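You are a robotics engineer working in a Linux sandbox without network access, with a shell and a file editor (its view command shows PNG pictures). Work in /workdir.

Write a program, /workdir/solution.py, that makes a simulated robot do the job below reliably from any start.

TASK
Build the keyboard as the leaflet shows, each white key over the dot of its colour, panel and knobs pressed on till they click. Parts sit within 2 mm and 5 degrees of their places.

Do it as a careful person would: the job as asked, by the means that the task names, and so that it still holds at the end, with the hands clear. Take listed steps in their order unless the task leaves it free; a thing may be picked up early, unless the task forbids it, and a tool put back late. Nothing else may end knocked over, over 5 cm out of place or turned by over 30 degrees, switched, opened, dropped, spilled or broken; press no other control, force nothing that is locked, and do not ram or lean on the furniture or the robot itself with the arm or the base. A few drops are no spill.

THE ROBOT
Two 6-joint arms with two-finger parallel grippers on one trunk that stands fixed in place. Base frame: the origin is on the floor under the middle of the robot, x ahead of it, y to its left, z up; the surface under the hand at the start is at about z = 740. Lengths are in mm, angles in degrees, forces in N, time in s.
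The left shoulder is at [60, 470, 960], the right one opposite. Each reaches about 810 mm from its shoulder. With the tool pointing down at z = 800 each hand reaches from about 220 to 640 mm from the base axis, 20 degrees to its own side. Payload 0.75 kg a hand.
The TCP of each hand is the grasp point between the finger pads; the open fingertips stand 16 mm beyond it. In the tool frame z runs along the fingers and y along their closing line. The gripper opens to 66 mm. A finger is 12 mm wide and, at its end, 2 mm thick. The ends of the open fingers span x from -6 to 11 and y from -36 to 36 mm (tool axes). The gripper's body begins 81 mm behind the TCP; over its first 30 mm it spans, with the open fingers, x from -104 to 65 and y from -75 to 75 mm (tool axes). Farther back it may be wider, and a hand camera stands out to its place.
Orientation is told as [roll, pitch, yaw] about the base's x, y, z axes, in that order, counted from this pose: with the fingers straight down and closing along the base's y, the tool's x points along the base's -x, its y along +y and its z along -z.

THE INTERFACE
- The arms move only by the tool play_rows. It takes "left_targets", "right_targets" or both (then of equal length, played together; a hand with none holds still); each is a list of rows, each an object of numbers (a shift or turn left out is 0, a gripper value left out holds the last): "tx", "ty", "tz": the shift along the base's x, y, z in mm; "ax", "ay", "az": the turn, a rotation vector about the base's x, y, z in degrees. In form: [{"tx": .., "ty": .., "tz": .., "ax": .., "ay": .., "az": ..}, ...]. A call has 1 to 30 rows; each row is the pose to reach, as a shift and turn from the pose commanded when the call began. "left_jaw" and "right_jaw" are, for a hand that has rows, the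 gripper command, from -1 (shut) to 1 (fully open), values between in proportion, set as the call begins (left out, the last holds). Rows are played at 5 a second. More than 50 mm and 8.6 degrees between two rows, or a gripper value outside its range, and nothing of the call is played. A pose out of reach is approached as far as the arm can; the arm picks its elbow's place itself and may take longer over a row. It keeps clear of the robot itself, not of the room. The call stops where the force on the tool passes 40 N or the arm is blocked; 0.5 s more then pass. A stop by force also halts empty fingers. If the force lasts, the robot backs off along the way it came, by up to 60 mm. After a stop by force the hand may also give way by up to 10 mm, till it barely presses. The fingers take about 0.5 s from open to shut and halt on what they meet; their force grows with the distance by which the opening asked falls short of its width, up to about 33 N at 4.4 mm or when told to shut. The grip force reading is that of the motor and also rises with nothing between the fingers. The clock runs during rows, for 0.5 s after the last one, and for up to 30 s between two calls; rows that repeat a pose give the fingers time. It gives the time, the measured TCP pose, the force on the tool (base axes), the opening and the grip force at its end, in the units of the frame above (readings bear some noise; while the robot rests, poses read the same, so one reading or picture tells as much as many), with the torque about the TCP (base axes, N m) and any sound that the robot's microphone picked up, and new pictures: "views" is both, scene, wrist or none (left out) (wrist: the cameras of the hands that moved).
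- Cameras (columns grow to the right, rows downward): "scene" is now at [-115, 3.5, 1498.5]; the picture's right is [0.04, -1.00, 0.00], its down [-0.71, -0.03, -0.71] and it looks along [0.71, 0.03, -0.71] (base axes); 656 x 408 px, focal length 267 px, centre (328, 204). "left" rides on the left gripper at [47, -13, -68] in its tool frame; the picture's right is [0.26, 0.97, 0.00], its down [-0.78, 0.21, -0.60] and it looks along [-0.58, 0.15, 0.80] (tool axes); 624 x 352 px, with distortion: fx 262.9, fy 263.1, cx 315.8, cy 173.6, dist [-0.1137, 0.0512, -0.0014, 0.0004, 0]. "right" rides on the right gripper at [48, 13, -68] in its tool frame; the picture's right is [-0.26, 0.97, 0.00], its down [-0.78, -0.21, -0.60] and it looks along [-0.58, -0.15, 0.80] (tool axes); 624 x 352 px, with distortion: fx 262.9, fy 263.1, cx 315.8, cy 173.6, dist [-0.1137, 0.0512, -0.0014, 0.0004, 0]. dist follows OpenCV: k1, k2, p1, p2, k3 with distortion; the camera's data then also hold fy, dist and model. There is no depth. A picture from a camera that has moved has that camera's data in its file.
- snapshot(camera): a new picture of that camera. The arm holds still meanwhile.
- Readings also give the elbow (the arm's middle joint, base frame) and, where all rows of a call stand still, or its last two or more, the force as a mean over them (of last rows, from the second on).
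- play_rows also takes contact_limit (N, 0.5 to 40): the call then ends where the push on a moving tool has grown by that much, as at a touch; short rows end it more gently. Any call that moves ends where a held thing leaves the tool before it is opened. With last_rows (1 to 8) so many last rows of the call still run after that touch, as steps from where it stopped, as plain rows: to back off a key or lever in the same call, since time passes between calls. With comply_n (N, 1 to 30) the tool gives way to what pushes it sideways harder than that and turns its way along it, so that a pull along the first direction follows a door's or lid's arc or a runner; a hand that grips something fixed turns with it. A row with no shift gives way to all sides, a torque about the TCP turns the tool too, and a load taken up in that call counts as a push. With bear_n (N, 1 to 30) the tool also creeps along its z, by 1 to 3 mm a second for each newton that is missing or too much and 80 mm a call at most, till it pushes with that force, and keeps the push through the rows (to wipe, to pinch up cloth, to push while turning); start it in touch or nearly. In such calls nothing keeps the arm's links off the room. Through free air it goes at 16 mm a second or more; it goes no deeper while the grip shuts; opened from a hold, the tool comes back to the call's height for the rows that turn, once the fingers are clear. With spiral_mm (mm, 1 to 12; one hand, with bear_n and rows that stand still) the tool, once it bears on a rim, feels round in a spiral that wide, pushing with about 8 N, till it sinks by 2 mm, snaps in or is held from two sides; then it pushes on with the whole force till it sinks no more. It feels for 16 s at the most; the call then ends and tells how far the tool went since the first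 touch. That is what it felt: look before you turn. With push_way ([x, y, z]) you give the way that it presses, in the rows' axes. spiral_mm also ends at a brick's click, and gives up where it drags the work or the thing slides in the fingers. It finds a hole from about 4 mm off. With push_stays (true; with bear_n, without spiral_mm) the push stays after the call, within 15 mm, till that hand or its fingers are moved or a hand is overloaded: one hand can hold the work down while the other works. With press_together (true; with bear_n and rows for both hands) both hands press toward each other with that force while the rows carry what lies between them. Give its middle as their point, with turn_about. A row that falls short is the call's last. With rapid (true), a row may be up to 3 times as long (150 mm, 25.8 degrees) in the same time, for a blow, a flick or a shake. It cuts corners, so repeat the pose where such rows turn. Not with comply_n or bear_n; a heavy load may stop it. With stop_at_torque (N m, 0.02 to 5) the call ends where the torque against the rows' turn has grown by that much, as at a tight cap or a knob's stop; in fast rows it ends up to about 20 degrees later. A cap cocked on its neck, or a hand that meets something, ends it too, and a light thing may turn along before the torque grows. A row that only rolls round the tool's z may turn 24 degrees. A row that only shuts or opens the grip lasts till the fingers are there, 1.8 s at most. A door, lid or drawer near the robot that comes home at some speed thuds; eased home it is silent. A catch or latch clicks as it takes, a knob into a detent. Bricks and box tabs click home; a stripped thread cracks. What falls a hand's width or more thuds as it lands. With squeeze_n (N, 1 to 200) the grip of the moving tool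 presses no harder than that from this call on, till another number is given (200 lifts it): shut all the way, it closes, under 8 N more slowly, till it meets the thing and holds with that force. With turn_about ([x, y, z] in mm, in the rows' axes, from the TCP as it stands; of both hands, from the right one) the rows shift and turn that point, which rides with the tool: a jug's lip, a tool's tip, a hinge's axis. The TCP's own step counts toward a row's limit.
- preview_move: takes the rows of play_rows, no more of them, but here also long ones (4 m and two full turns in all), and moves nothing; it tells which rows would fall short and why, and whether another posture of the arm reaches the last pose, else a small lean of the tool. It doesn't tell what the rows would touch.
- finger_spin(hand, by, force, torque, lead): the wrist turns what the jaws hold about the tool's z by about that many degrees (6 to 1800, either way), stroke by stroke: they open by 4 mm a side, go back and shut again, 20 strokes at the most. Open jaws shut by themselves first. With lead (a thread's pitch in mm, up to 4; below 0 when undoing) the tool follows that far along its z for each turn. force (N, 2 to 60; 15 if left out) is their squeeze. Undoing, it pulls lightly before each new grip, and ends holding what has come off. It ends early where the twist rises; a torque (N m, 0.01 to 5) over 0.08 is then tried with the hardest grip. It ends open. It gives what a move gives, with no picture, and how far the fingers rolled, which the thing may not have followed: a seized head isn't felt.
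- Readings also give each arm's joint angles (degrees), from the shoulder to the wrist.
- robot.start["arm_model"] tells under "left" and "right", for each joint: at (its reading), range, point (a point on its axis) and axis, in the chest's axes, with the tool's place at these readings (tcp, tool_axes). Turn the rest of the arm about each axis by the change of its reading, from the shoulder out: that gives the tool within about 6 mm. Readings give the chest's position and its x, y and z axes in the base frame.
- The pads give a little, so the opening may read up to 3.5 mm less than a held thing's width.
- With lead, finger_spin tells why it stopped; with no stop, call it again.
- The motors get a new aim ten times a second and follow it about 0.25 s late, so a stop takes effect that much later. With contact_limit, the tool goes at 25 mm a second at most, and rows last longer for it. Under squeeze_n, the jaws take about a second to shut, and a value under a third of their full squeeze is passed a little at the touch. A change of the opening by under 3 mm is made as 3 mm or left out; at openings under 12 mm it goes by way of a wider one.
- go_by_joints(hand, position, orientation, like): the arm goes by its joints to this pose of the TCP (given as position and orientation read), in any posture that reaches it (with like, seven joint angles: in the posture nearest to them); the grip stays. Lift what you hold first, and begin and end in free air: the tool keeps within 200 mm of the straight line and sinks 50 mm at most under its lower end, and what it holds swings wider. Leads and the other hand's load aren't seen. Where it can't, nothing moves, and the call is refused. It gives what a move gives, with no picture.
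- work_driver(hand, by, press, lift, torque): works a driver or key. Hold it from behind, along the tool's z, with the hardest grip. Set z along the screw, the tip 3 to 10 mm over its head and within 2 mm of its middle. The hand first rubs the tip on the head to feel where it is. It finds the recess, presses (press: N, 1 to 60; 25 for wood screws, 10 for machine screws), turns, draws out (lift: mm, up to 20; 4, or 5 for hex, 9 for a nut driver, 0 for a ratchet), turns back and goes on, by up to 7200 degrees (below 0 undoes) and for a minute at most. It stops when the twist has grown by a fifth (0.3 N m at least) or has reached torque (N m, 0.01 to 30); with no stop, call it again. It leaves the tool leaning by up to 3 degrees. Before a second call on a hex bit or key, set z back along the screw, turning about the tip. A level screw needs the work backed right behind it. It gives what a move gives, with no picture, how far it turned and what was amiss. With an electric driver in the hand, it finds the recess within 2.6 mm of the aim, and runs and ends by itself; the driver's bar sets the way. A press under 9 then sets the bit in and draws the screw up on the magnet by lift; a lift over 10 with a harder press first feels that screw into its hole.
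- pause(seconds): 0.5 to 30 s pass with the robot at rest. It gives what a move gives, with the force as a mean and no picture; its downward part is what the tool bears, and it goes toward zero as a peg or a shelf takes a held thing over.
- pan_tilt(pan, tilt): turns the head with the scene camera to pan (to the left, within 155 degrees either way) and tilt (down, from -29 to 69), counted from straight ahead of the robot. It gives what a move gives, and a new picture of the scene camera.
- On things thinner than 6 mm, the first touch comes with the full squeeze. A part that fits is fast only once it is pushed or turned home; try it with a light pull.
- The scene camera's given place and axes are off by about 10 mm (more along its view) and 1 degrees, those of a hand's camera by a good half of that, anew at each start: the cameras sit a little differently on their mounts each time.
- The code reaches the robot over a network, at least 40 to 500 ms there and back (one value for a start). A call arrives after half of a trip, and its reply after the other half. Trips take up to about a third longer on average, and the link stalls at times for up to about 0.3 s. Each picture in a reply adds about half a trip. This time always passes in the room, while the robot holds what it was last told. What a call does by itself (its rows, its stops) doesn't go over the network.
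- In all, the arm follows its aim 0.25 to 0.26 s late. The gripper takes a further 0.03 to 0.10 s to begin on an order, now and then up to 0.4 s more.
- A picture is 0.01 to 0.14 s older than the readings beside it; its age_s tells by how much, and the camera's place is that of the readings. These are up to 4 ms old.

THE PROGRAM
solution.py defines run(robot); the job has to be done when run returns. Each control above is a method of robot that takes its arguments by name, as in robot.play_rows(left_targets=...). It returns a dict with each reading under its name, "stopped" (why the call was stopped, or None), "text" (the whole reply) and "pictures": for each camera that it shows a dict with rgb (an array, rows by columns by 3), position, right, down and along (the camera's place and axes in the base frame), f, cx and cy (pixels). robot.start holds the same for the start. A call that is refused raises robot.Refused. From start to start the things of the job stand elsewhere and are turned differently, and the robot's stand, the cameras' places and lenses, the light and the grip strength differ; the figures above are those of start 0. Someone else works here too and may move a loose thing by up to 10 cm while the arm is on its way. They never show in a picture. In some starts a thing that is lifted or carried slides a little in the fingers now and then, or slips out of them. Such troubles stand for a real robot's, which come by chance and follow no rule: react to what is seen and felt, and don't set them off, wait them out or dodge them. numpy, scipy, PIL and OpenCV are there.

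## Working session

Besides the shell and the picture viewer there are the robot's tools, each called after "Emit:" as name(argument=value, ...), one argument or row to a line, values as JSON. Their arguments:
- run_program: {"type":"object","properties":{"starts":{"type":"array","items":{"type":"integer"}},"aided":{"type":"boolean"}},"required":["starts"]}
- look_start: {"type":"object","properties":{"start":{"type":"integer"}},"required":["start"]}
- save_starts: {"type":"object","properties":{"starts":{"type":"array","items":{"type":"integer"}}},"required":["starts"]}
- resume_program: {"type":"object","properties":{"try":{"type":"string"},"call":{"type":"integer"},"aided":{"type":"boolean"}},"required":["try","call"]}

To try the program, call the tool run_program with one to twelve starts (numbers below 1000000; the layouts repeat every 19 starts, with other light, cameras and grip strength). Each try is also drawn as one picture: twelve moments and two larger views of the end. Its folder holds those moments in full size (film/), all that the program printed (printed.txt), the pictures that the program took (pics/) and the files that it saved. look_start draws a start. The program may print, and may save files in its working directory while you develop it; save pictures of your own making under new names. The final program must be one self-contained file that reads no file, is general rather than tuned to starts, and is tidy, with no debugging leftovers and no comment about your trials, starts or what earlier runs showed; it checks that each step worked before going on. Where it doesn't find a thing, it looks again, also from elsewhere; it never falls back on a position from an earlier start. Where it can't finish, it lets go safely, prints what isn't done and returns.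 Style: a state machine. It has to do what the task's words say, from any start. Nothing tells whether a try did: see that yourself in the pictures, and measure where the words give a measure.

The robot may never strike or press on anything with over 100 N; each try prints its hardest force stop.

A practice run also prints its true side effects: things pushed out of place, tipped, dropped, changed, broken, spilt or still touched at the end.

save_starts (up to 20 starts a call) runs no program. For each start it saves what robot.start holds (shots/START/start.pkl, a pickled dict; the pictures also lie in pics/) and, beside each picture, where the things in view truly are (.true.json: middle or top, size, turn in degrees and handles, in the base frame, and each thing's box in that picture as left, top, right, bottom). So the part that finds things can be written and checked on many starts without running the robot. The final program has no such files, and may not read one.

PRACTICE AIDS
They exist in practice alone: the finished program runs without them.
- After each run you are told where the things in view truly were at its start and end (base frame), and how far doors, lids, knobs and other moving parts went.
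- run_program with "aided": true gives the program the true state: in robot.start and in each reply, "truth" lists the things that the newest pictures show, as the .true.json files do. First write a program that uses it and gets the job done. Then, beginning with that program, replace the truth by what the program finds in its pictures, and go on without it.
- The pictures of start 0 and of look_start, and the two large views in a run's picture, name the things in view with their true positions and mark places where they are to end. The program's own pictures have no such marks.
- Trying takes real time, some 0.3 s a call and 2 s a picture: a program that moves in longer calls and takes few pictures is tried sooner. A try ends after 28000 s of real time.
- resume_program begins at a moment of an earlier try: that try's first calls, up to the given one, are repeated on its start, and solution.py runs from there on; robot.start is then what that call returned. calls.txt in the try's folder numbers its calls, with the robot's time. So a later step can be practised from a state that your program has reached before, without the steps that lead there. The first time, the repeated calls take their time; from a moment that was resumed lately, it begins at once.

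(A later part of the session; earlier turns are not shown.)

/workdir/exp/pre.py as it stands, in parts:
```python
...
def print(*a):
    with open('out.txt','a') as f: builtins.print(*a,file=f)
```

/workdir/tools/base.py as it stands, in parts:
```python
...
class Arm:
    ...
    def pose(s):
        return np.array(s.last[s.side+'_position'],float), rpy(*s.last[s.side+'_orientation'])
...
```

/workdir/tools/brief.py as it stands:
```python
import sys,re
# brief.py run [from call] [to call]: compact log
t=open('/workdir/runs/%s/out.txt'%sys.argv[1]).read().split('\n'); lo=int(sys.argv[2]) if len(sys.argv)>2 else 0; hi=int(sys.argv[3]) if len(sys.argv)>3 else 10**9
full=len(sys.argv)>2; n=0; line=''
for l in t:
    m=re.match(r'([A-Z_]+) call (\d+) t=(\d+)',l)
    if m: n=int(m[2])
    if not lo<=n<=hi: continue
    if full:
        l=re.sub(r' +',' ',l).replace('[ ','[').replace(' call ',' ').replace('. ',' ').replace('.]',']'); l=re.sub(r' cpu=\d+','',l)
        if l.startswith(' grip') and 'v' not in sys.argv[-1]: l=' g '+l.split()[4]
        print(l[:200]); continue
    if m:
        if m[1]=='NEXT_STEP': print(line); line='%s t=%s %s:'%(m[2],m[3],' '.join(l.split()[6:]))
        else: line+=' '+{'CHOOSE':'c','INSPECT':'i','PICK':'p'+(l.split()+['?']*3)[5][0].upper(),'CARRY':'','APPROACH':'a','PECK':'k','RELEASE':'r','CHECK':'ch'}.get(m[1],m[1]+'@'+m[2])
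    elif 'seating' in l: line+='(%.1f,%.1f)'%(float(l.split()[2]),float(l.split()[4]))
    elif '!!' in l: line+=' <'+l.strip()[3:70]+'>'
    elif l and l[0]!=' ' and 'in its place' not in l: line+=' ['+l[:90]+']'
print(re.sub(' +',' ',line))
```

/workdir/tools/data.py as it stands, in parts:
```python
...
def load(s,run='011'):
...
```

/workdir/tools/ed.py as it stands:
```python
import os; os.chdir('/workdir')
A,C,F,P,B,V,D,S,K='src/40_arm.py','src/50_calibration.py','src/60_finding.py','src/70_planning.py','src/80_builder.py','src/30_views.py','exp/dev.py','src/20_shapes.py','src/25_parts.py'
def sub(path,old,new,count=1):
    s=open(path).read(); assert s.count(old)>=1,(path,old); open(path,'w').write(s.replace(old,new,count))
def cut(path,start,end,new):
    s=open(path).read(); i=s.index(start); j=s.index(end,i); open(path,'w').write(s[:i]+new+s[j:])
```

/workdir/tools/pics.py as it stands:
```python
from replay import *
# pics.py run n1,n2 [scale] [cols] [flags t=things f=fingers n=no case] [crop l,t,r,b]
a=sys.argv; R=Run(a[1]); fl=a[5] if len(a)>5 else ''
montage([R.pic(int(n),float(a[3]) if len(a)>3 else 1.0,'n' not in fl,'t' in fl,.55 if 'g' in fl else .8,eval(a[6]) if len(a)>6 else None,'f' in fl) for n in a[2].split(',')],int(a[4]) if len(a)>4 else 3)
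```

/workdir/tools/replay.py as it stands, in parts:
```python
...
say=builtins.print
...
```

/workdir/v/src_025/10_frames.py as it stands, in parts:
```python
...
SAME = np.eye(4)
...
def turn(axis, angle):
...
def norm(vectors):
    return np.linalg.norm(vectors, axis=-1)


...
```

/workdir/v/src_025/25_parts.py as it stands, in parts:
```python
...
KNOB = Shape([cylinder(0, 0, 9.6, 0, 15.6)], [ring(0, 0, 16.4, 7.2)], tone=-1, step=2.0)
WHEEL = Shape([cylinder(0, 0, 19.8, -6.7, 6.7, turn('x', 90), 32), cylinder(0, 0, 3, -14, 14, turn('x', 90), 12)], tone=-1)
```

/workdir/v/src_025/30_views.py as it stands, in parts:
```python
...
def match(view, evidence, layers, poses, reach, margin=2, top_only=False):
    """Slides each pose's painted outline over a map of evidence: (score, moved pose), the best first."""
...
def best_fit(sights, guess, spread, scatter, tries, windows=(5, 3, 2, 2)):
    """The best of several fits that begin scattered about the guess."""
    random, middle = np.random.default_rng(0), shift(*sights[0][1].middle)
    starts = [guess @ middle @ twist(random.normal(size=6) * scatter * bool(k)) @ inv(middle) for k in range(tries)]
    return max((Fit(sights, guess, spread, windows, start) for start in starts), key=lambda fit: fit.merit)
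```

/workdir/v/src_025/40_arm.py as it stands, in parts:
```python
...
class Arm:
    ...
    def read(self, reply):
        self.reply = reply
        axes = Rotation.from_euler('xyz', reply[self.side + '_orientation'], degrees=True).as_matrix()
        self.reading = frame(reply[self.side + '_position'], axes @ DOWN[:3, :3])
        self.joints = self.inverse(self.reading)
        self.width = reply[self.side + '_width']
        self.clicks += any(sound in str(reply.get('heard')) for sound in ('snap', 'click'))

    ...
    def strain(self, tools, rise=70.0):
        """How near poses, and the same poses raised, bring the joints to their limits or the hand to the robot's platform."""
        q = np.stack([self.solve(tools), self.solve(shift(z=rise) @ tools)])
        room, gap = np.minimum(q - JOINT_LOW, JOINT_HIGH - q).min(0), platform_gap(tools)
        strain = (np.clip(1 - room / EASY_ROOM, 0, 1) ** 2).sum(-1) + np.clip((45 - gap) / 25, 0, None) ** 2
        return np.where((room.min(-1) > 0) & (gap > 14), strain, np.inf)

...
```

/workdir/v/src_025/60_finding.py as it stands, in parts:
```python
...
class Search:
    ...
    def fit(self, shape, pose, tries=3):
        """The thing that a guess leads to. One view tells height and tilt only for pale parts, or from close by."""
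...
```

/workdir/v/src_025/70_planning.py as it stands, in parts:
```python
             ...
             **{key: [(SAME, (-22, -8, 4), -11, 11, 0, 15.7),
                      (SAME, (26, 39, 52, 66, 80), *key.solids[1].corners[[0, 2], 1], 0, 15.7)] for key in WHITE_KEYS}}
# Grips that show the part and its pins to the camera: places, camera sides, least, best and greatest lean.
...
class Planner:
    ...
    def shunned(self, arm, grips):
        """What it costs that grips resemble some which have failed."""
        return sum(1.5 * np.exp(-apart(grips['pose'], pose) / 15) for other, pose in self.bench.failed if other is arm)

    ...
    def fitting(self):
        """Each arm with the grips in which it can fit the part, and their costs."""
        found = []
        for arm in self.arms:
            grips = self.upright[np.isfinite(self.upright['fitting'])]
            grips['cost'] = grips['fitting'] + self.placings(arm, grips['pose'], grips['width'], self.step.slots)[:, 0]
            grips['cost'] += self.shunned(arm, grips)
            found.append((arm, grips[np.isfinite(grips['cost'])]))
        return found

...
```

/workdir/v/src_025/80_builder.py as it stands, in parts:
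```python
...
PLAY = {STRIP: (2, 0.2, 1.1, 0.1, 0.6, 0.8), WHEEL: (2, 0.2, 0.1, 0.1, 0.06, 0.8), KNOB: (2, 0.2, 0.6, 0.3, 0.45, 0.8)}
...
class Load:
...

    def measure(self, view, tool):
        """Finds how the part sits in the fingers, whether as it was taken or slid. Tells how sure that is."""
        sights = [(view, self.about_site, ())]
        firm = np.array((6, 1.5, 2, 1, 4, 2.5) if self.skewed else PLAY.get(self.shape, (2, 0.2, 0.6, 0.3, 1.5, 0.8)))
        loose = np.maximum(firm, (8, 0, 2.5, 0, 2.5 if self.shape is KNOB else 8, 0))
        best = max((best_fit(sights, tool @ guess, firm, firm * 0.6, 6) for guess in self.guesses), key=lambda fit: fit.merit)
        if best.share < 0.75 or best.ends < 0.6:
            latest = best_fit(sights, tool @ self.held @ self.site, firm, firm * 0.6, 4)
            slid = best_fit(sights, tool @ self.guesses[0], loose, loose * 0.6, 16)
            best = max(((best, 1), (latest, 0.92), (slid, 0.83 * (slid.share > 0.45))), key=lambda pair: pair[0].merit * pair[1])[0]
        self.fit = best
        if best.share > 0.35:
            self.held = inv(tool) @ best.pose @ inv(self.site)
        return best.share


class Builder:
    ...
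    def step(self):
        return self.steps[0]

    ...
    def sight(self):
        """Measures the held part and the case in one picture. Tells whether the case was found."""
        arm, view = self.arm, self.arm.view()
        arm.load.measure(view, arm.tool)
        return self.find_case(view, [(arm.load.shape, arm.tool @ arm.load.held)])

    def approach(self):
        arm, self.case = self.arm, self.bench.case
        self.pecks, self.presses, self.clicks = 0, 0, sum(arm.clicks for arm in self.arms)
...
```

```bash
cd /workdir/tools && cat replay.py; python3 pics.py 025_start148 359,360,363,367,371,372 0.75 3 n
```

```text
"""Offline replay: R=Run('runs/014_start0'); b,name=R.state(k); getattr(b,name)()"""
from lib import *
import builtins
exec(compile(open('/workdir/exp/dev.py').read(),'/workdir/exp/dev.py','exec'))
class Refused(Exception): pass
class End(Exception): pass
class Fake:
    replay=1; Refused=Refused
    def __init__(self,run,n): self.run,self.k=run,n; self.start=run.reply(n)
    def __getattr__(self,name):
        def g(**kw):
            self.k+=1
            if self.k>=len(self.run.calls) or self.run.calls[self.k][0]!=name: raise End()
            if isinstance(self.run.calls[self.k][2],str): raise Refused(self.run.calls[self.k][2])
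            return self.run.reply(self.k)
        return g
class Run:
    def __init__(self,d):
        self.d=d if d[0]=='/' else '/workdir/runs/'+d; self.__dict__.update(pickle.load(open(self.d+'/log.pkl','rb')))
        self.files={}
        for c in ('left','right','scene'):
            ns=[n for n,x in enumerate(self.calls) if not isinstance(x[2],str) and c in x[2]['pictures']]
            fs=sorted(glob.glob(self.d+'/pics/*_%s.png'%c),key=lambda f:int(os.path.basename(f).split('_')[0]))
            if len(ns)!=len(fs): builtins.print('pictures',c,len(ns),len(fs))
            self.files.update({(n,c):f for n,f in zip(ns,fs)})
    def reply(self,n):
        r=dict(self.calls[n][2]); r['pictures']={c:dict(p,rgb=cv2.imread(self.files[n,c])[...,::-1].copy()) for c,p in r['pictures'].items() if (n,c) in self.files}
        return r
    def state(self,call,name=None):
        nme,n,blob=[s for s in self.states if s[1]<=call and (name is None or s[0]==name)][-1]
        spy=SPY[0]=Spy(Fake(self,n)); spy.calls=self.calls[:n+1]
        return loads(blob,spy),nme
    def view(self,n):
        _,side,pose,tool,width=[v for v in self.views if v[0]<=n][-1]; n=_
        v=View(self.reply(n)['pictures'][side],pose); v.n,v.side,v.tool,v.width=n,side,tool,width
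        fingers=np.zeros_like(v.free)
        for hull in FINGER_HULLS:
            for points in both_fingers(hull,width): fill_hull(fingers,v.project(apply(tool,points)),1)
        v.free[cv2.dilate(fingers,np.ones((9,9),np.uint8))>0]=0
        return v
    def after(self,n):
        nme,k,blob=next(s for s in self.states if s[1]>=n)
        return loads(blob,Spy(Fake(self,0)))
    def pic(self,n,sc=1.0,case=True,things=False,gamma=.8,crop=None,fingers=False):
        v=self.view(n); b=self.after(n); a=b.arms[v.side=='right']; items=[]
        if a.load is not None: items.append((a.load.shape,v.tool@a.load.held))
        if case and b.bench is not None:
            c=b.case if b.case is not None else b.bench.case; sur=b.bench.surroundings(c)
            items+= [(s,p,[x for x in sur if x[0] is not s]+items[:a.load is not None]) for s,p in sur]
        if things: items+=[(t.shape,t.pose) for t in b.bench.things]
        if fingers: v.free=v.inside; items.append((FingerOutline(v.width),v.tool))
        im=show(v,items,sc=sc,gamma=gamma,crop=crop); cv2.putText(im,str(n),(5,18),0,.6,(0,255,0),2); return im
say=builtins.print
def quiet(): globals()['print']=lambda *a:None
```

View /workdir/v/a.png

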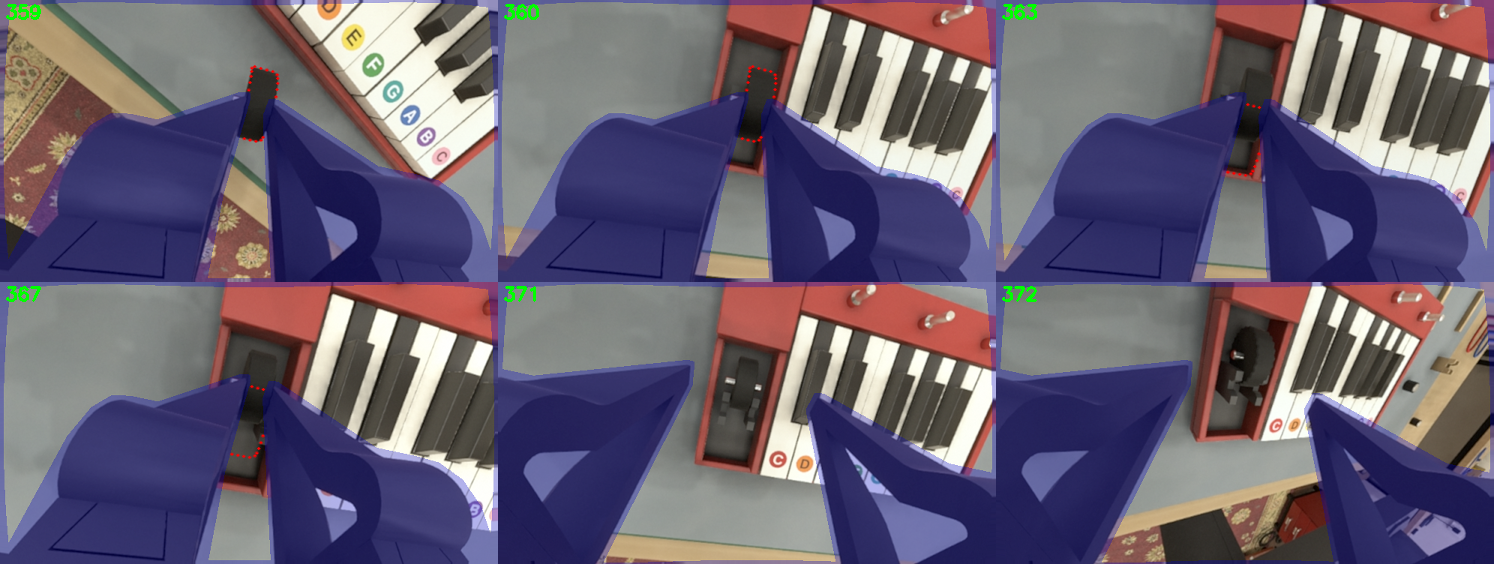

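```bash
cd /workdir && cat > tools/slides.py <<'EOF'
import sys,re,glob,numpy as np
for d in sorted(sum((glob.glob('/workdir/runs/%s_*'%k) for k in sys.argv[1].split(',')),[])):
    st=''; out=[]
    for l in open(d+'/out.txt'):
        m=re.match(r'([A-Z_]+) call \d+ t=\d+ cpu=\d+ (\w+) (.*)',l)
        if m: st=m[1][:4]+':'+m[3].replace(' key','').replace(' ','')[:6]
        m=re.match(r'\s+held (\d+) share (\S+) change \[(.*)\]',l)
        if m:
            v=np.array(m[3].split(),float)
            if np.abs(v[:3]).max()>float(sys.argv[2]): out.append('%s@%s s%s(%.0f,%.0f|%.0f)'%(st,m[1],m[2][1:],v[0],v[2],v[4]))
    print(d[-12:],' '.join(out))
EOF
python3 tools/slides.py 019,025 3.2
```

```text
019_start100 
019_start101 PICK:black4@351 s.85(-1,4|1) APPR:black4@352 s.79(1,-4|-1) PICK:knob3@565 s.79(0,-6|1)
019_start103 
019_start104 PICK:panel@510 s.51(-5,-2|-2)
019_start107 
019_start108 
/019_start96 
/019_start97 
025_start134 APPR:green@132 s.70(1,5|-11) APPR:black4@334 s.85(-0,5|2) PECK:black4@338 s.76(-0,-4|-6)
025_start135 
025_start136 PICK:teal@152 s.89(2,4|-2)
025_start140 
025_start143 PICK:purple@227 s.93(3,4|-2) PICK:panel@464 s.97(-10,-0|-0)
025_start144 PECK:black2@308 s.76(1,4|0)
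025_start148 PECK:wheel@363 s.52(-20,1|-1)
025_start149 
```

```bash
cd /workdir && python3 tools/brief.py 025_start140 125 170 | grep -E "^ ->|STAGE|measure|held" | cut -c1-150; echo; python3 tools/brief.py 025_start140 198 222 | grep -E "^ ->|STAGE|HAND|held" | cut -c1-150; echo;  python3 tools/brief.py 025_start143 163 180 | cut -c1-150;  echo; python3 tools/brief.py 025_start143 282 290 | cut -c1-150
```

```text
 -> left teal [-60 359 -10 -1 -0 -3] cost 3.6 fit 1.0 site [52.0 1.7 12.4] lean 42 open 25
 measure 127 128 True [0.95 0.95] teal [-0.6 -0.4 0.5 -0.5 0.7 0.0] at [-62.2 359.6 -10.5 -0.0 0.2 -3.0]
 -> left teal [-62 360 -11 -0 0 -3] cost 3.6 fit 1.0 site [52.0 1.7 12.4] lean 41 open 25
 held 133 share 0.65 change [-0.5 -0.0 -0.1 0.1 -1.0 -0.3]
STAGE 133 t=416 left teal key
 -> left teal [-74 299 -10 -0 0 15] cost 5.8 fit 1.0 site [52.0 1.7 12.4] lean 42 open 25
 measure 140 141 True [0.95 0.97] teal [-0.8 -0.2 0.5 -0.2 0.3 -0.1] at [-72.6 296.9 -10.5 -0.1 0.1 14.8]
 -> left teal [-73 297 -10 -0 0 15] cost 5.8 fit 1.0 site [52.0 1.7 12.4] lean 41 open 25
 held 146 share 0.78 change [-0.1 -0.1 0.2 0.2 -1.2 -0.1]
STAGE 146 t=447 left teal key
 -> left teal [-74 299 -10 -0 0 15] cost 0.1 fit inf site [26.0 1.7 10.9] lean 12 open 25
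 measure 153 154 True [0.93 0.97] teal [-0.1 -0.2 0.0 -0.8 0.2 -0.1] at [-73.1 298.0 -10.5 -0.1 0.2 14.8]
 -> left teal [-73 298 -11 -0 0 15] cost 0.1 fit inf site [26.0 1.7 10.9] lean 13 open 25
 held 159 share 0.89 change [0.4 0.1 1.1 0.1 0.7 0.2]
STAGE 159 t=481 left teal key
 -> right teal [-46 -2 -10 0 0 90] cost 0.9 fit 0.7 site [52.0 1.7 12.4] lean 33 open 25
 measure 168 169 True [0.96 0.95] teal [0.2 -0.0 0.1 0.1 -0.1 -0.1] at [-46.6 -4.1 -10.5 -0.0 0.1 89.7]
 -> right teal [-47 -4 -11 -0 0 90] cost 0.9 fit 0.7 site [52.0 1.7 12.4] lean 33 open 25
 held 174 share 0.81 change [-0.8 -0.0 0.7 0.0 -0.9 -0.5]

 -> left purple [-62 247 -11 -1 -1 3] cost 1.5 fit inf site [39.0 -5.0 10.9] lean 38 open 20
 -> left purple [-63 247 -11 -0 0 3] cost 0.8 fit inf site [39.0 -5.0 10.9] lean 37 open 25
 held 206 share 0.90 change [-0.7 -0.0 0.1 0.1 -1.2 0.1]
HAND_OVER 206 t=607 left purple key
 held 207 share 0.80 change [2.7 0.0 0.0 0.0 0.7 -0.1]
 held 216 share 0.90 change [0.8 0.2 -0.8 -0.0 1.1 -0.0]
STAGE 216 t=634 right purple key
 -> right purple [49 -170 -10 -0 0 -105] cost 0.9 fit 0.7 site [52.0 -5.0 12.4] lean 33 open 25
 -> right purple [50 -169 -11 0 -0 -105] cost 0.9 fit 0.7 site [52.0 -5.0 12.4] lean 33 open 25

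DONE 163 t=471 right green key
green key is in its place
NEXT_STEP 163 t=471 right teal key
CHOOSE 163 t=471 right teal key
 -> left teal [-65 356 -9 1 1 -3] cost 0.1 fit inf site [26.0 1.7 10.9] lean 11 open 25
INSPECT 164 t=476 left teal key
 observe 165 left gone: [] new: []
 measure 165 166 True [0.96 0.91] teal [0.5 1.0 -1.1 -0.2 -0.5 -0.2] at [-64.0 357.5 -10.5 -0.0 -0.1 -3.1]
 -> left teal [-64 357 -10 -0 -0 -3] cost 0.1 fit inf site [26.0 1.7 10.9] lean 12 open 25
PICK 166 t=486 left teal key
 sink 169 drop 11.0 lag -0.6 miss [-0.77 0.96 -0.65] [0.4 -0.2 -0.1] q [34 33 103 -10 37 -142] F [-0.2, -0.2, 2.6]
 g 19.6
 g 24.4
CHOOSE 172 t=498 left teal key
 -> left teal [-64 357 -10 -0 -0 -3] cost 0.1 fit inf site [26.0 1.7 10.9] lean 12 open 25
INSPECT 172 t=498 left teal key
 observe 174 left gone: [] new: []
 measure 174 175 True [0.97 0.93] teal [-0.8 -0.7 -0.6 0.3 0.4 -0.1] at [-63.7 360.9 -10.6 0.0 0.3 -4.0]
 -> left teal [-64 361 -11 0 0 -4] cost 0.1 fit inf site [26.0 1.7 10.9] lean 12 open 25
PICK 175 t=512 left teal key
 sink 178 drop 11.0 lag 0.5 miss [-0.30 -0.51 0.55] [-0.0 0.2 -0.1] q [29 45 77 6 70 21] F [1.7, 0.3, 3.3]
 g 11.5
 held 180 share 0.86 change [-0.2 -0.0 -0.5 0.0 -0.6 -0.2]
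CARRY 180 t=521 left teal key
STAGE 180 t=521 left teal key
 sink 183 drop 26.0 lag -0.3 miss [-1.16 0.23 -0.28] [-0.3 -0.1 0.1] q [48 57 54 12 65 117] F [0.4, -0.6, 1.6]
 g 23.7


CARRY 284 t=802 right black key 1
APPROACH 284 t=802 right black key 1
 held 285 share 0.63 change [0.1 -0.1 0.4 0.0 -0.8 -0.2]
 case 285 0.76 [-0.01 1.29 -0.05 -0.06 -0.20 -0.13]
PECK 285 t=806 right black key 1
stopped: something is in the way
BACK_OFF 287 t=810 right black key 1
CARRY 288 t=812 right black key 1
APPROACH 288 t=812 right black key 1
 held 289 share 0.62 change [0.0 0.0 -0.1 -0.1 0.1 -0.1]
 case 289 0.77 [-0.20 1.46 0.09 -0.05 -0.17 -0.15]
PECK 289 t=814 right black key 1
 sink 292 drop 9.2 lag 1.5 miss [1.30 0.40 1.54] [0.2 0.4 -0.0] q [46 57 51 -28 54 -124] F [1.2, 1.3, 4.3]
 held 292 share 0.76 change [0.0 -0.0 0.1 -0.4 0.1 0.0]
 case 292 0.72 [0.09 -0.21 0.02 0.02 0.20 0.02]
 seating aside 0.90 rise 9.95 [0.78 0.44 9.42 -0.18 -0.51 0.12]
 held 293 share 0.76 change [0.0 -0.0 0.0 -0.2 0.5 -0.2]
 case 293 0.71 [0.30 0.03 -0.35 0.06 -0.07 -0.02]
 seating aside 1.02 rise 9.16 [0.71 0.67 8.92 -0.44 -0.23 -0.07]
```

```bash
cd /workdir && ls runs/025_start149/film | tail -5; ls v | head -50; python3 -c "
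from PIL import Image
im=Image.open('runs/025_start149/film.png'); print(im.size)"
```

```text
07_697s.png
08_860s.png
09_1008s.png
10_1242s.png
11_1381s.png
_all.py
a.png
b.png
body.pkl
c.png
cams0.pkl
cams1.pkl
cams1f.pkl
cams2.pkl
dots.pkl
fing.pkl
held.pkl
r5_00.png
r5_01.png
r5_02.png
r5_03.png
r5_04.png
r5_05.png
r5_06.png
r5_07.png
r5_08.png
r5_09.png
r5_10.png
r5_11.png
r5_12.png
r5_13.png
r5_14.png
r5_15.png
r5_16.png
r5_17.png
r5_18.png
r5_19.png
r5_20.png
r5_21.png
r5_22.png
r5_23.png
r5_24.png
r6_00.png
r6_01.png
r6_02.png
r6_03.png
r6_04.png
r6_05.png
r6_06.png
r6_07.png
r6_08.png
r6_09.png
r6_10.png
r6_11.png
r6_12.png
(1280, 1000)
```

```bash
cd /workdir/tools && python3 pics.py 025_start149 502,478,437,438 1.0 2 n
```

```text
(no output)
```

View /workdir/runs/025_start149/film.png

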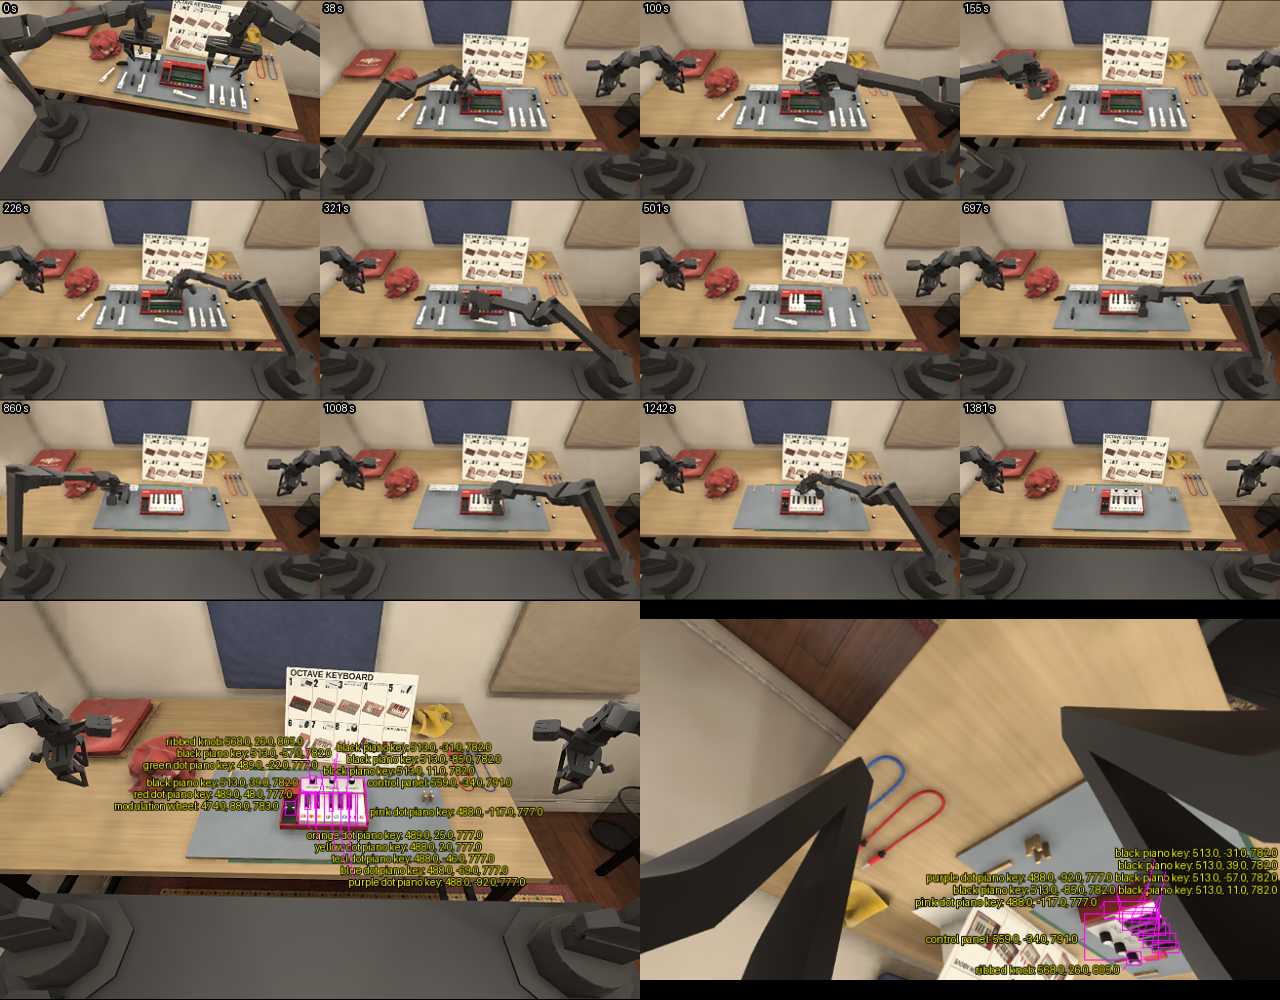

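View /workdir/v/a.png

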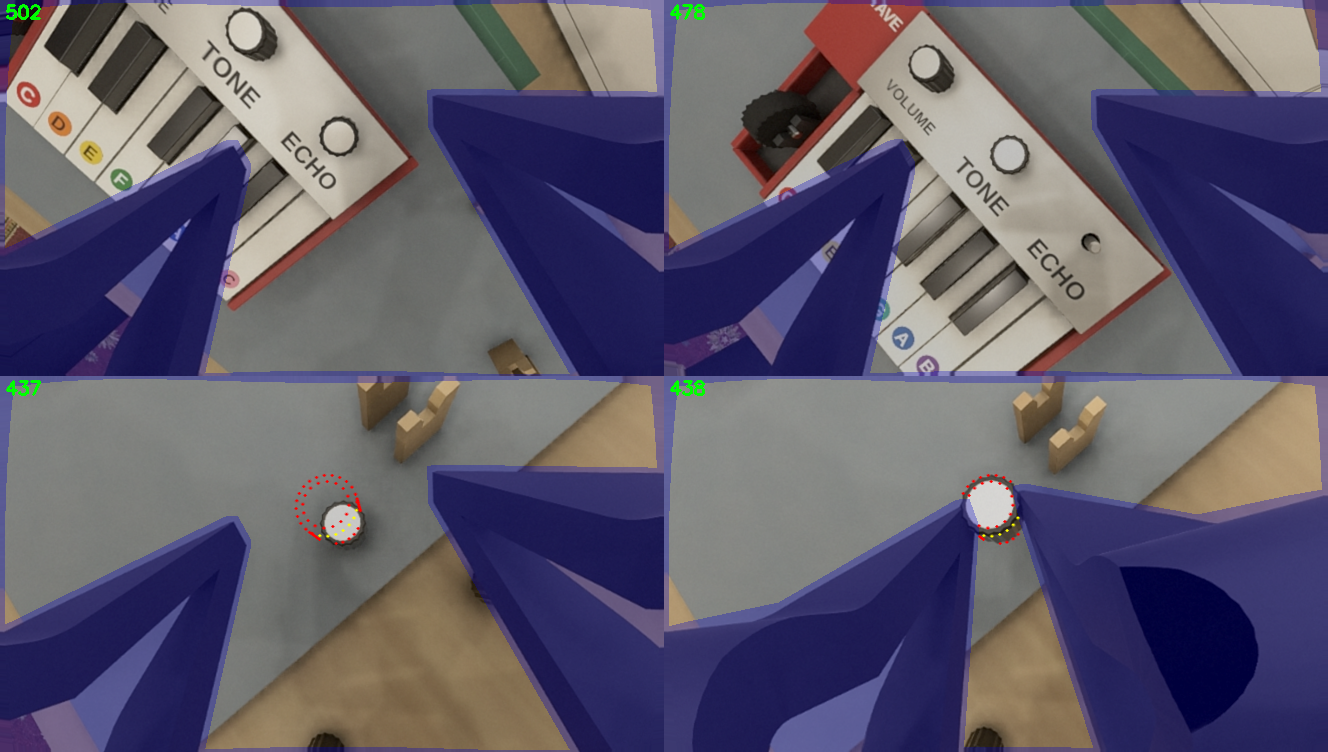

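```bash
cd /workdir && cat > tools/slips.py <<'EOF'
from replay import *
for d in sorted(sum((glob.glob('/workdir/runs/%s_*'%k) for k in sys.argv[1].split(',')),[])):
    L=pickle.load(open(d+'/log.pkl','rb')); txt=open(d+'/out.txt').read()
    for n,(name,kw,r) in enumerate(L['calls']):
        if not isinstance(r,str) and r.get('stopped') and 'left the tool' in r['stopped']:
            side='left' if 'left_targets' in kw else 'right'; st=[s for s in L['states'] if s[1]<n][-1]
            import re; m=re.findall(r'%s call %d t=\d+ cpu=\d+ (.*)'%(st[0].upper(),st[1]),txt)
            say(d[-12:],n,st[0],st[1],m[-1:],r['stopped'][:19],'of',len(kw[side+'_targets']),r[side+'_position'],r.get('heard'))
EOF
cd tools; python3 slips.py 016,017,018,019,023,025
```

```text
Traceback (most recent call last):
  File "/workdir/tools/slips.py", line 3, in <module>
    L=pickle.load(open(d+'/log.pkl','rb')); txt=open(d+'/out.txt').read()
                                                ~~~~^^^^^^^^^^^^^^
FileNotFoundError: [Errno 2] No such file or directory: '/workdir/runs/016_start0/out.txt'
```

```bash
cd /workdir/tools; sed -i "s#txt=open(d+'/out.txt').read()#txt=open(d+('/out.txt' if os.path.exists(d+'/out.txt') else '/printed.txt')).read()#" slips.py; python3 slips.py 016,017,018,019,023,025 2>&1 | cut -c1-200
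```

```text
Traceback (most recent call last):
  File "/workdir/tools/slips.py", line 4, in <module>
    for n,(name,kw,r) in enumerate(L['calls']):
                                   ~^^^^^^^^^
TypeError: list indices must be integers or slices, not str
```

```bash
cd /workdir/tools; python3 slips.py 017,018,019,023,025 2>&1 | cut -c1-200
```

```text
s/017_start0 245 stage 244 ['right pink key'] stopped in row 7 (r of 18 [443.4, -311.3, 849.5] None
/018_start14 118 release 114 ['right knob 2'] stopped in row 4 (r of 4 [569.8, -59.7, 810.6] None
019_start100 254 approach 253 ['right purple key'] stopped in row 12 ( of 18 [499.5, -183.2, 851.4] None
019_start104 212 pick 207 ['right blue key'] stopped in row 6 (r of 6 [469.7, -340.4, 808.4] None
019_start108 63 stage 62 ['left red key'] stopped in row 4 (l of 21 [397.0, 124.9, 854.0] None
/019_start97 432 pick 427 ['left panel'] stopped in row 6 (l of 6 [627.2, 251.3, 802.0] None
/023_start11 48 pick 43 ['right black key 1'] stopped in row 3 (r of 7 [618.3, -11.5, 805.6] None
s/023_start4 57 pick 52 ['right black key 1'] stopped in row 3 (r of 7 [623.8, -132.3, 807.1] None
025_start136 122 approach 121 ['right green key'] stopped in row 9 (r of 30 [512.2, -411.8, 864.4] None
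```

```bash
cd /workdir && python3 - <<'EOF'
import sys; sys.path.insert(0,'tools')
from ed import *
cut(B,"    def measure(self, view, tool):","        self.fit = best",'''    def measure(self, view, tool, slide=12.0):
        """Finds how the part sits in the fingers, as it was taken or slid by up to `slide`. Tells how sure that is."""
        sights = [(view, self.about_site, ())]
        firm = np.array((6, 1.5, 2, 1, 4, 2.5) if self.skewed else PLAY.get(self.shape, (2, 0.2, 0.6, 0.3, 1.5, 0.8)))
        loose = np.maximum(firm, (8, 0, 2.5, 0, 2.5 if self.shape is KNOB else 8, 0))
        best = max((best_fit(sights, tool @ guess, firm, firm * 0.6, 6) for guess in self.guesses), key=lambda fit: fit.merit)
        if best.share < 0.75 or best.ends < 0.6:
            latest = best_fit(sights, tool @ self.held @ self.site, firm, firm * 0.6, 4)
            slid = best_fit(sights, tool @ self.guesses[0], loose, loose * 0.6, 16)
            likely = slid.share > 0.45 and norm(slid.pose[:3, 3] - latest.pose[:3, 3]) < slide
            best = max(((best, 1), (latest, 0.92), (slid, 0.83 * likely)), key=lambda pair: pair[0].merit * pair[1])[0]
''')
sub(B,'''        """Measures the held part and the case in one picture. Tells whether the case was found."""
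        arm, view = self.arm, self.arm.view()
        arm.load.measure(view, arm.tool)
''','''        """Measures the held part and the case in one picture. Tells whether the case was found.

        Over its black well the wheel shows too faintly to tell of a slide.
        """
        arm, view = self.arm, self.arm.view()
        arm.load.measure(view, arm.tool, 0 if arm.load.shape is WHEEL else 12)
''')
sub(P,"(SAME, (26, 39, 52, 66, 80),","(SAME, (28, 39, 52, 66, 80),")
sub(P,'''            grips['cost'] += self.shunned(arm, grips)
            found.append''','''            tools = self.bench.case @ self.step.slots[0] @ grips['pose']
            tight = ~np.isfinite(arm.strain(tools @ turn('y', 2)) + arm.strain(tools @ turn('y', -2)))
            grips['cost'] += self.shunned(arm, grips) + 6 * (tight & (len(self.step.slots) == 1))
            found.append''')
EOF
grep -n "def first_grip" -A 8 src/70_planning.py | head -12; cd tools; (python3 chain.py 7,10,15 &  python3 chain.py 2,9,0; wait)
```

```text
336:    def first_grip(self, favourite=None, tool=None):
337-        """The cost, the arm and the grip with which to take the thing up. An arm that is at a pose already is favoured."""
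338-        self.favourite, self.tool, level = favourite, tool, self.thing.pose[2, 2] > 0.7
339-        offers = []
340-        if level and self.thing.sure:
341-            offers = [(picks[0]['cost'], arm, picks[0]) for arm, grips in self.fitting for picks in [self.picks(arm, grips)] if len(picks)]
342-        direct = min(offers, key=lambda offer: offer[0], default=(np.inf, None, None))
343-        if direct[0] < 4 + (favourite is not None):
344-            return direct
7 3 con:r red:l ora:r yel:l gre:r tea:lr blu:r pur:lr pin:r bla:l bla:l bla:r bla:lr bla:lr whe:rl pan:lr kno:r kno:r kno:r
2 4 con:r red:l ora:r yel:l gre:r tea:lr blu:r pur:lr pin:r bla:l bla:l bla:l bla:lr bla:lr whe:rl pan:lr kno:r kno:r kno:r
10 8 con:r~r red:lr ora:r yel:r gre:r tea:lr blu:r pur:lr pin:r bla:lr bla:lr bla:lr bla:lr bla:lr whe:r pan:l~r kno:r kno:r kno:r
9 7 con:r~r red:ll ora:r yel:lr gre:r tea:lr blu:r pur:lr pin:rr bla:lr bla:lr bla:lr bla:lr bla:lr whe:rl pan:l~r kno:r kno:r kno:r
15 3 con:r red:l ora:r yel:l gre:r tea:lr blu:r pur:lr pin:r bla:l bla:l bla:l bla:lr bla:lr whe:rl pan:lr kno:r kno:r kno:r
0 6 con:r red:l ora:r yel:rr gre:r tea:lr blu:r pur:lr pin:r bla:l bla:lr bla:lr bla:lr bla:lr whe:r pan:lr kno:r kno:r kno:r
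```

```bash
cd /workdir/tools; cat rum.py; cat lib.py | head -40; python3 ../tools/brief.py 025_start148 408 482 | grep -vE "observe|case" | cut -c1-170
```

```text
"""rum.py RUN shape n1,n2,n3"""
from replay import *
quiet()
def rum(d,name,ns,show_=True):
    R=Run(d); b=R.after(ns[0]); B=b.bench; sh=KNOWN[name]; views=[R.view(n) for n in ns]; t0=time.time()
    B.things=[t for t in B.things if not getattr(t,"fallen",0) and (t.shape is not sh or norm(apply(inv(B.case),t.middle)[:2]-(64,23))>160)]
    for v in views:
        c=B.fit_case(v,B.case,[])
        if c is not None: v.pose=B.case@inv(c)@v.pose
    r=Rummage(B,sh,views); f=r.find([])
    say(d,name,ns,'%.0fs'%(time.time()-t0),'share %.2f ends %.2f'%(f.share,f.ends),fm(untwist(inv(B.case)@f.pose),0),' | '.join('%.2f '%x.merit+fm(apply(inv(B.case)@x.pose,sh.middle),0) for x in r.fits[:5]))
    ims=[]
    for v,m in zip(views,r.maps):
        c=v.project(apply(B.case,(64,23,20))); crop=(c[0]-170,c[1]-120,c[0]+170,c[1]+120)
        ims.append(show(v,[(sh,f.pose)],sc=1.2,crop=crop,gamma=.7))
    l,t,rr,bb=[int(max(0,x)) for x in crop]; ims.append(cv2.resize(np.uint8(m.max(0)[t:bb,l:rr]*255),None,fx=1.2,fy=1.2))
    return ims
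if __name__=='__main__':
    ims=[]
    for a in sys.argv[1:]:
        d,name,ns=a.split(':'); ims+=rum(d,name,[int(n) for n in ns.split(',')])
    montage(ims,4)
import glob,pickle,sys,os,time,json
_src=''.join(open(f).read() for f in sorted(glob.glob('/workdir/src/*.py')) if os.path.basename(f)<os.environ.get('UPTO','99'))
open('/workdir/v/_all.py','w').write(_src)
exec(compile(_src,'/workdir/v/_all.py','exec'))
np.set_printoptions(linewidth=200,suppress=True,precision=2)
def show(view,items=(),sc=2,crop=None,gamma=1):
    """items: (shape,pose[,blockers])"""
    im=np.clip(view.rgb,0,255); im=(255*(im/255)**gamma).astype(np.uint8)
    im=np.ascontiguousarray(im[...,::-1]); im[view.free==0]=im[view.free==0]*.7+[60,0,0]
    im=cv2.resize(im,None,fx=sc,fy=sc,interpolation=cv2.INTER_CUBIC)
    for it in items:
        p,_,b=view.visible(*it)
        for q,bb in zip(view.project(apply(it[1],p)),b):
            cv2.circle(im,tuple(np.round(((q+.5)*sc-.5)*16).astype(int)),14,(0,0,255) if bb.any() else (0,255,255),-1,cv2.LINE_AA,4)
    if crop is not None:
        l,t,r,b=[int(max(0,c*sc)) for c in crop]; im=im[t:b,l:r]
    return im
def montage(ims,cols,out='/workdir/v/a.png'):
    h=max(i.shape[0] for i in ims); w=max(i.shape[1] for i in ims); rows=-(-len(ims)//cols)
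    M=np.zeros((rows*h,min(cols,len(ims))*w,3),np.uint8)
    for k,i in enumerate(ims):
        if i.ndim==2: i=np.dstack([i]*3)
        M[k//cols*h:k//cols*h+i.shape[0],k%cols*w:k%cols*w+i.shape[1]]=i
    cv2.imwrite(out,M)
def plot(t,y,title='',size=(560,250)):
    w,h=size; im=np.full((h,w,3),255,np.uint8); y=np.asarray(y,float).reshape(len(t),-1); t=np.asarray(t,float)
    lo,hi=y.min(),y.max(); X=lambda v:(40+(v-t.min())/(np.ptp(t)+1e-9)*(w-50)); Y=lambda v:(h-15-(v-lo)/(hi-lo+1e-9)*(h-35))
    st=10**np.floor(np.log10((hi-lo)/2+1e-9)); st*= 5 if (hi-lo)/st>15 else 2 if (hi-lo)/st>8 else 1
    for g in np.arange(np.ceil(lo/st),hi/st+.01)*st:
        cv2.line(im,(40,int(Y(g))),(w,int(Y(g))),(200,200,200)); cv2.putText(im,'%g'%round(g,4),(2,int(Y(g))+4),0,.35,(0,0,0))
    for k,c in zip(range(y.shape[1]),[(0,0,220),(0,160,0),(220,0,0),(0,160,220),(200,0,200),(90,90,90)]*3):
        p=np.c_[X(t),Y(y[:,k])].astype(np.int32); cv2.polylines(im,[p],False,c,1,cv2.LINE_AA)
        for q in p: cv2.circle(im,tuple(q),2,c,-1)
    cv2.putText(im,title,(50,12),0,.45,(0,0,0)); return im
RUMMAGE 408 t=1192 left wheel
 rummage [409, 410, 411, 412] share 0.34 [54 123 18 2 11 -2]
CHOOSE 412 t=1205 left wheel
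FIND 412 t=1205 left wheel
CHOOSE 423 t=1259 left wheel
 -> right wheel [99 -273 15 0 0 80] cost 0.1 fit 0.0 site [0.0 0.0 15.1] lean 22 open 26
INSPECT 424 t=1266 right wheel
 measure 425 426 False [0.21 0.07] wheel [0.0 0.0 0.0 0.0 0.0 0.0] at [99.1 -272.5 14.7 0.1 0.4 80.3]
CHOOSE 426 t=1273 right wheel
FIND 426 t=1273 right wheel
RUMMAGE 454 t=1384 left wheel
 rummage [455, 457, 458, 459] share 0.41 [55 124 17 2 5 -2]
 seating aside 21.09 rise -5.13 [21.05 1.32 -5.13 1.82 5.02 -1.98]
 seating aside 21.09 rise -5.13 [-21.05 -1.32 -5.13 -7.79 2.82 177.83]
CHOOSE 459 t=1407 right wheel
 -> left wheel [55 124 17 2 0 -2] cost 0.1 fit 0.0 site [0.0 0.0 15.1] lean 22 open 26
INSPECT 460 t=1418 left wheel
 measure 461 462 False [0.23 0.26] wheel [0.0 0.0 0.0 0.0 0.0 0.0] at [54.8 123.6 17.4 1.7 0.2 -2.1]
RUMMAGE 462 t=1427 left wheel
 rummage [463, 465, 466, 467] share 0.41 [54 123 18 -1 -177 -2]
CHOOSE 467 t=1450 right wheel
 -> left wheel [54 123 18 1 0 -1] cost 0.1 fit 0.0 site [0.0 0.0 15.1] lean 22 open 26
INSPECT 468 t=1460 left wheel
 measure 469 470 False [0.36 0.25] wheel [0.0 0.0 0.0 0.0 0.0 0.0] at [54.5 122.9 18.0 1.0 0.3 -0.5]
RUMMAGE 470 t=1468 left wheel
 rummage [471, 472, 473, 474] share 0.25 [55 124 14 -176 4 3]
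CHOOSE 474 t=1480 left wheel
FIND 474 t=1480 left wheel
GIVE_UP 482 t=1522 left wheel
not done: wheel, panel, knob 1, knob 2, knob 3
FINISH 482 t=1522 left wheel
```

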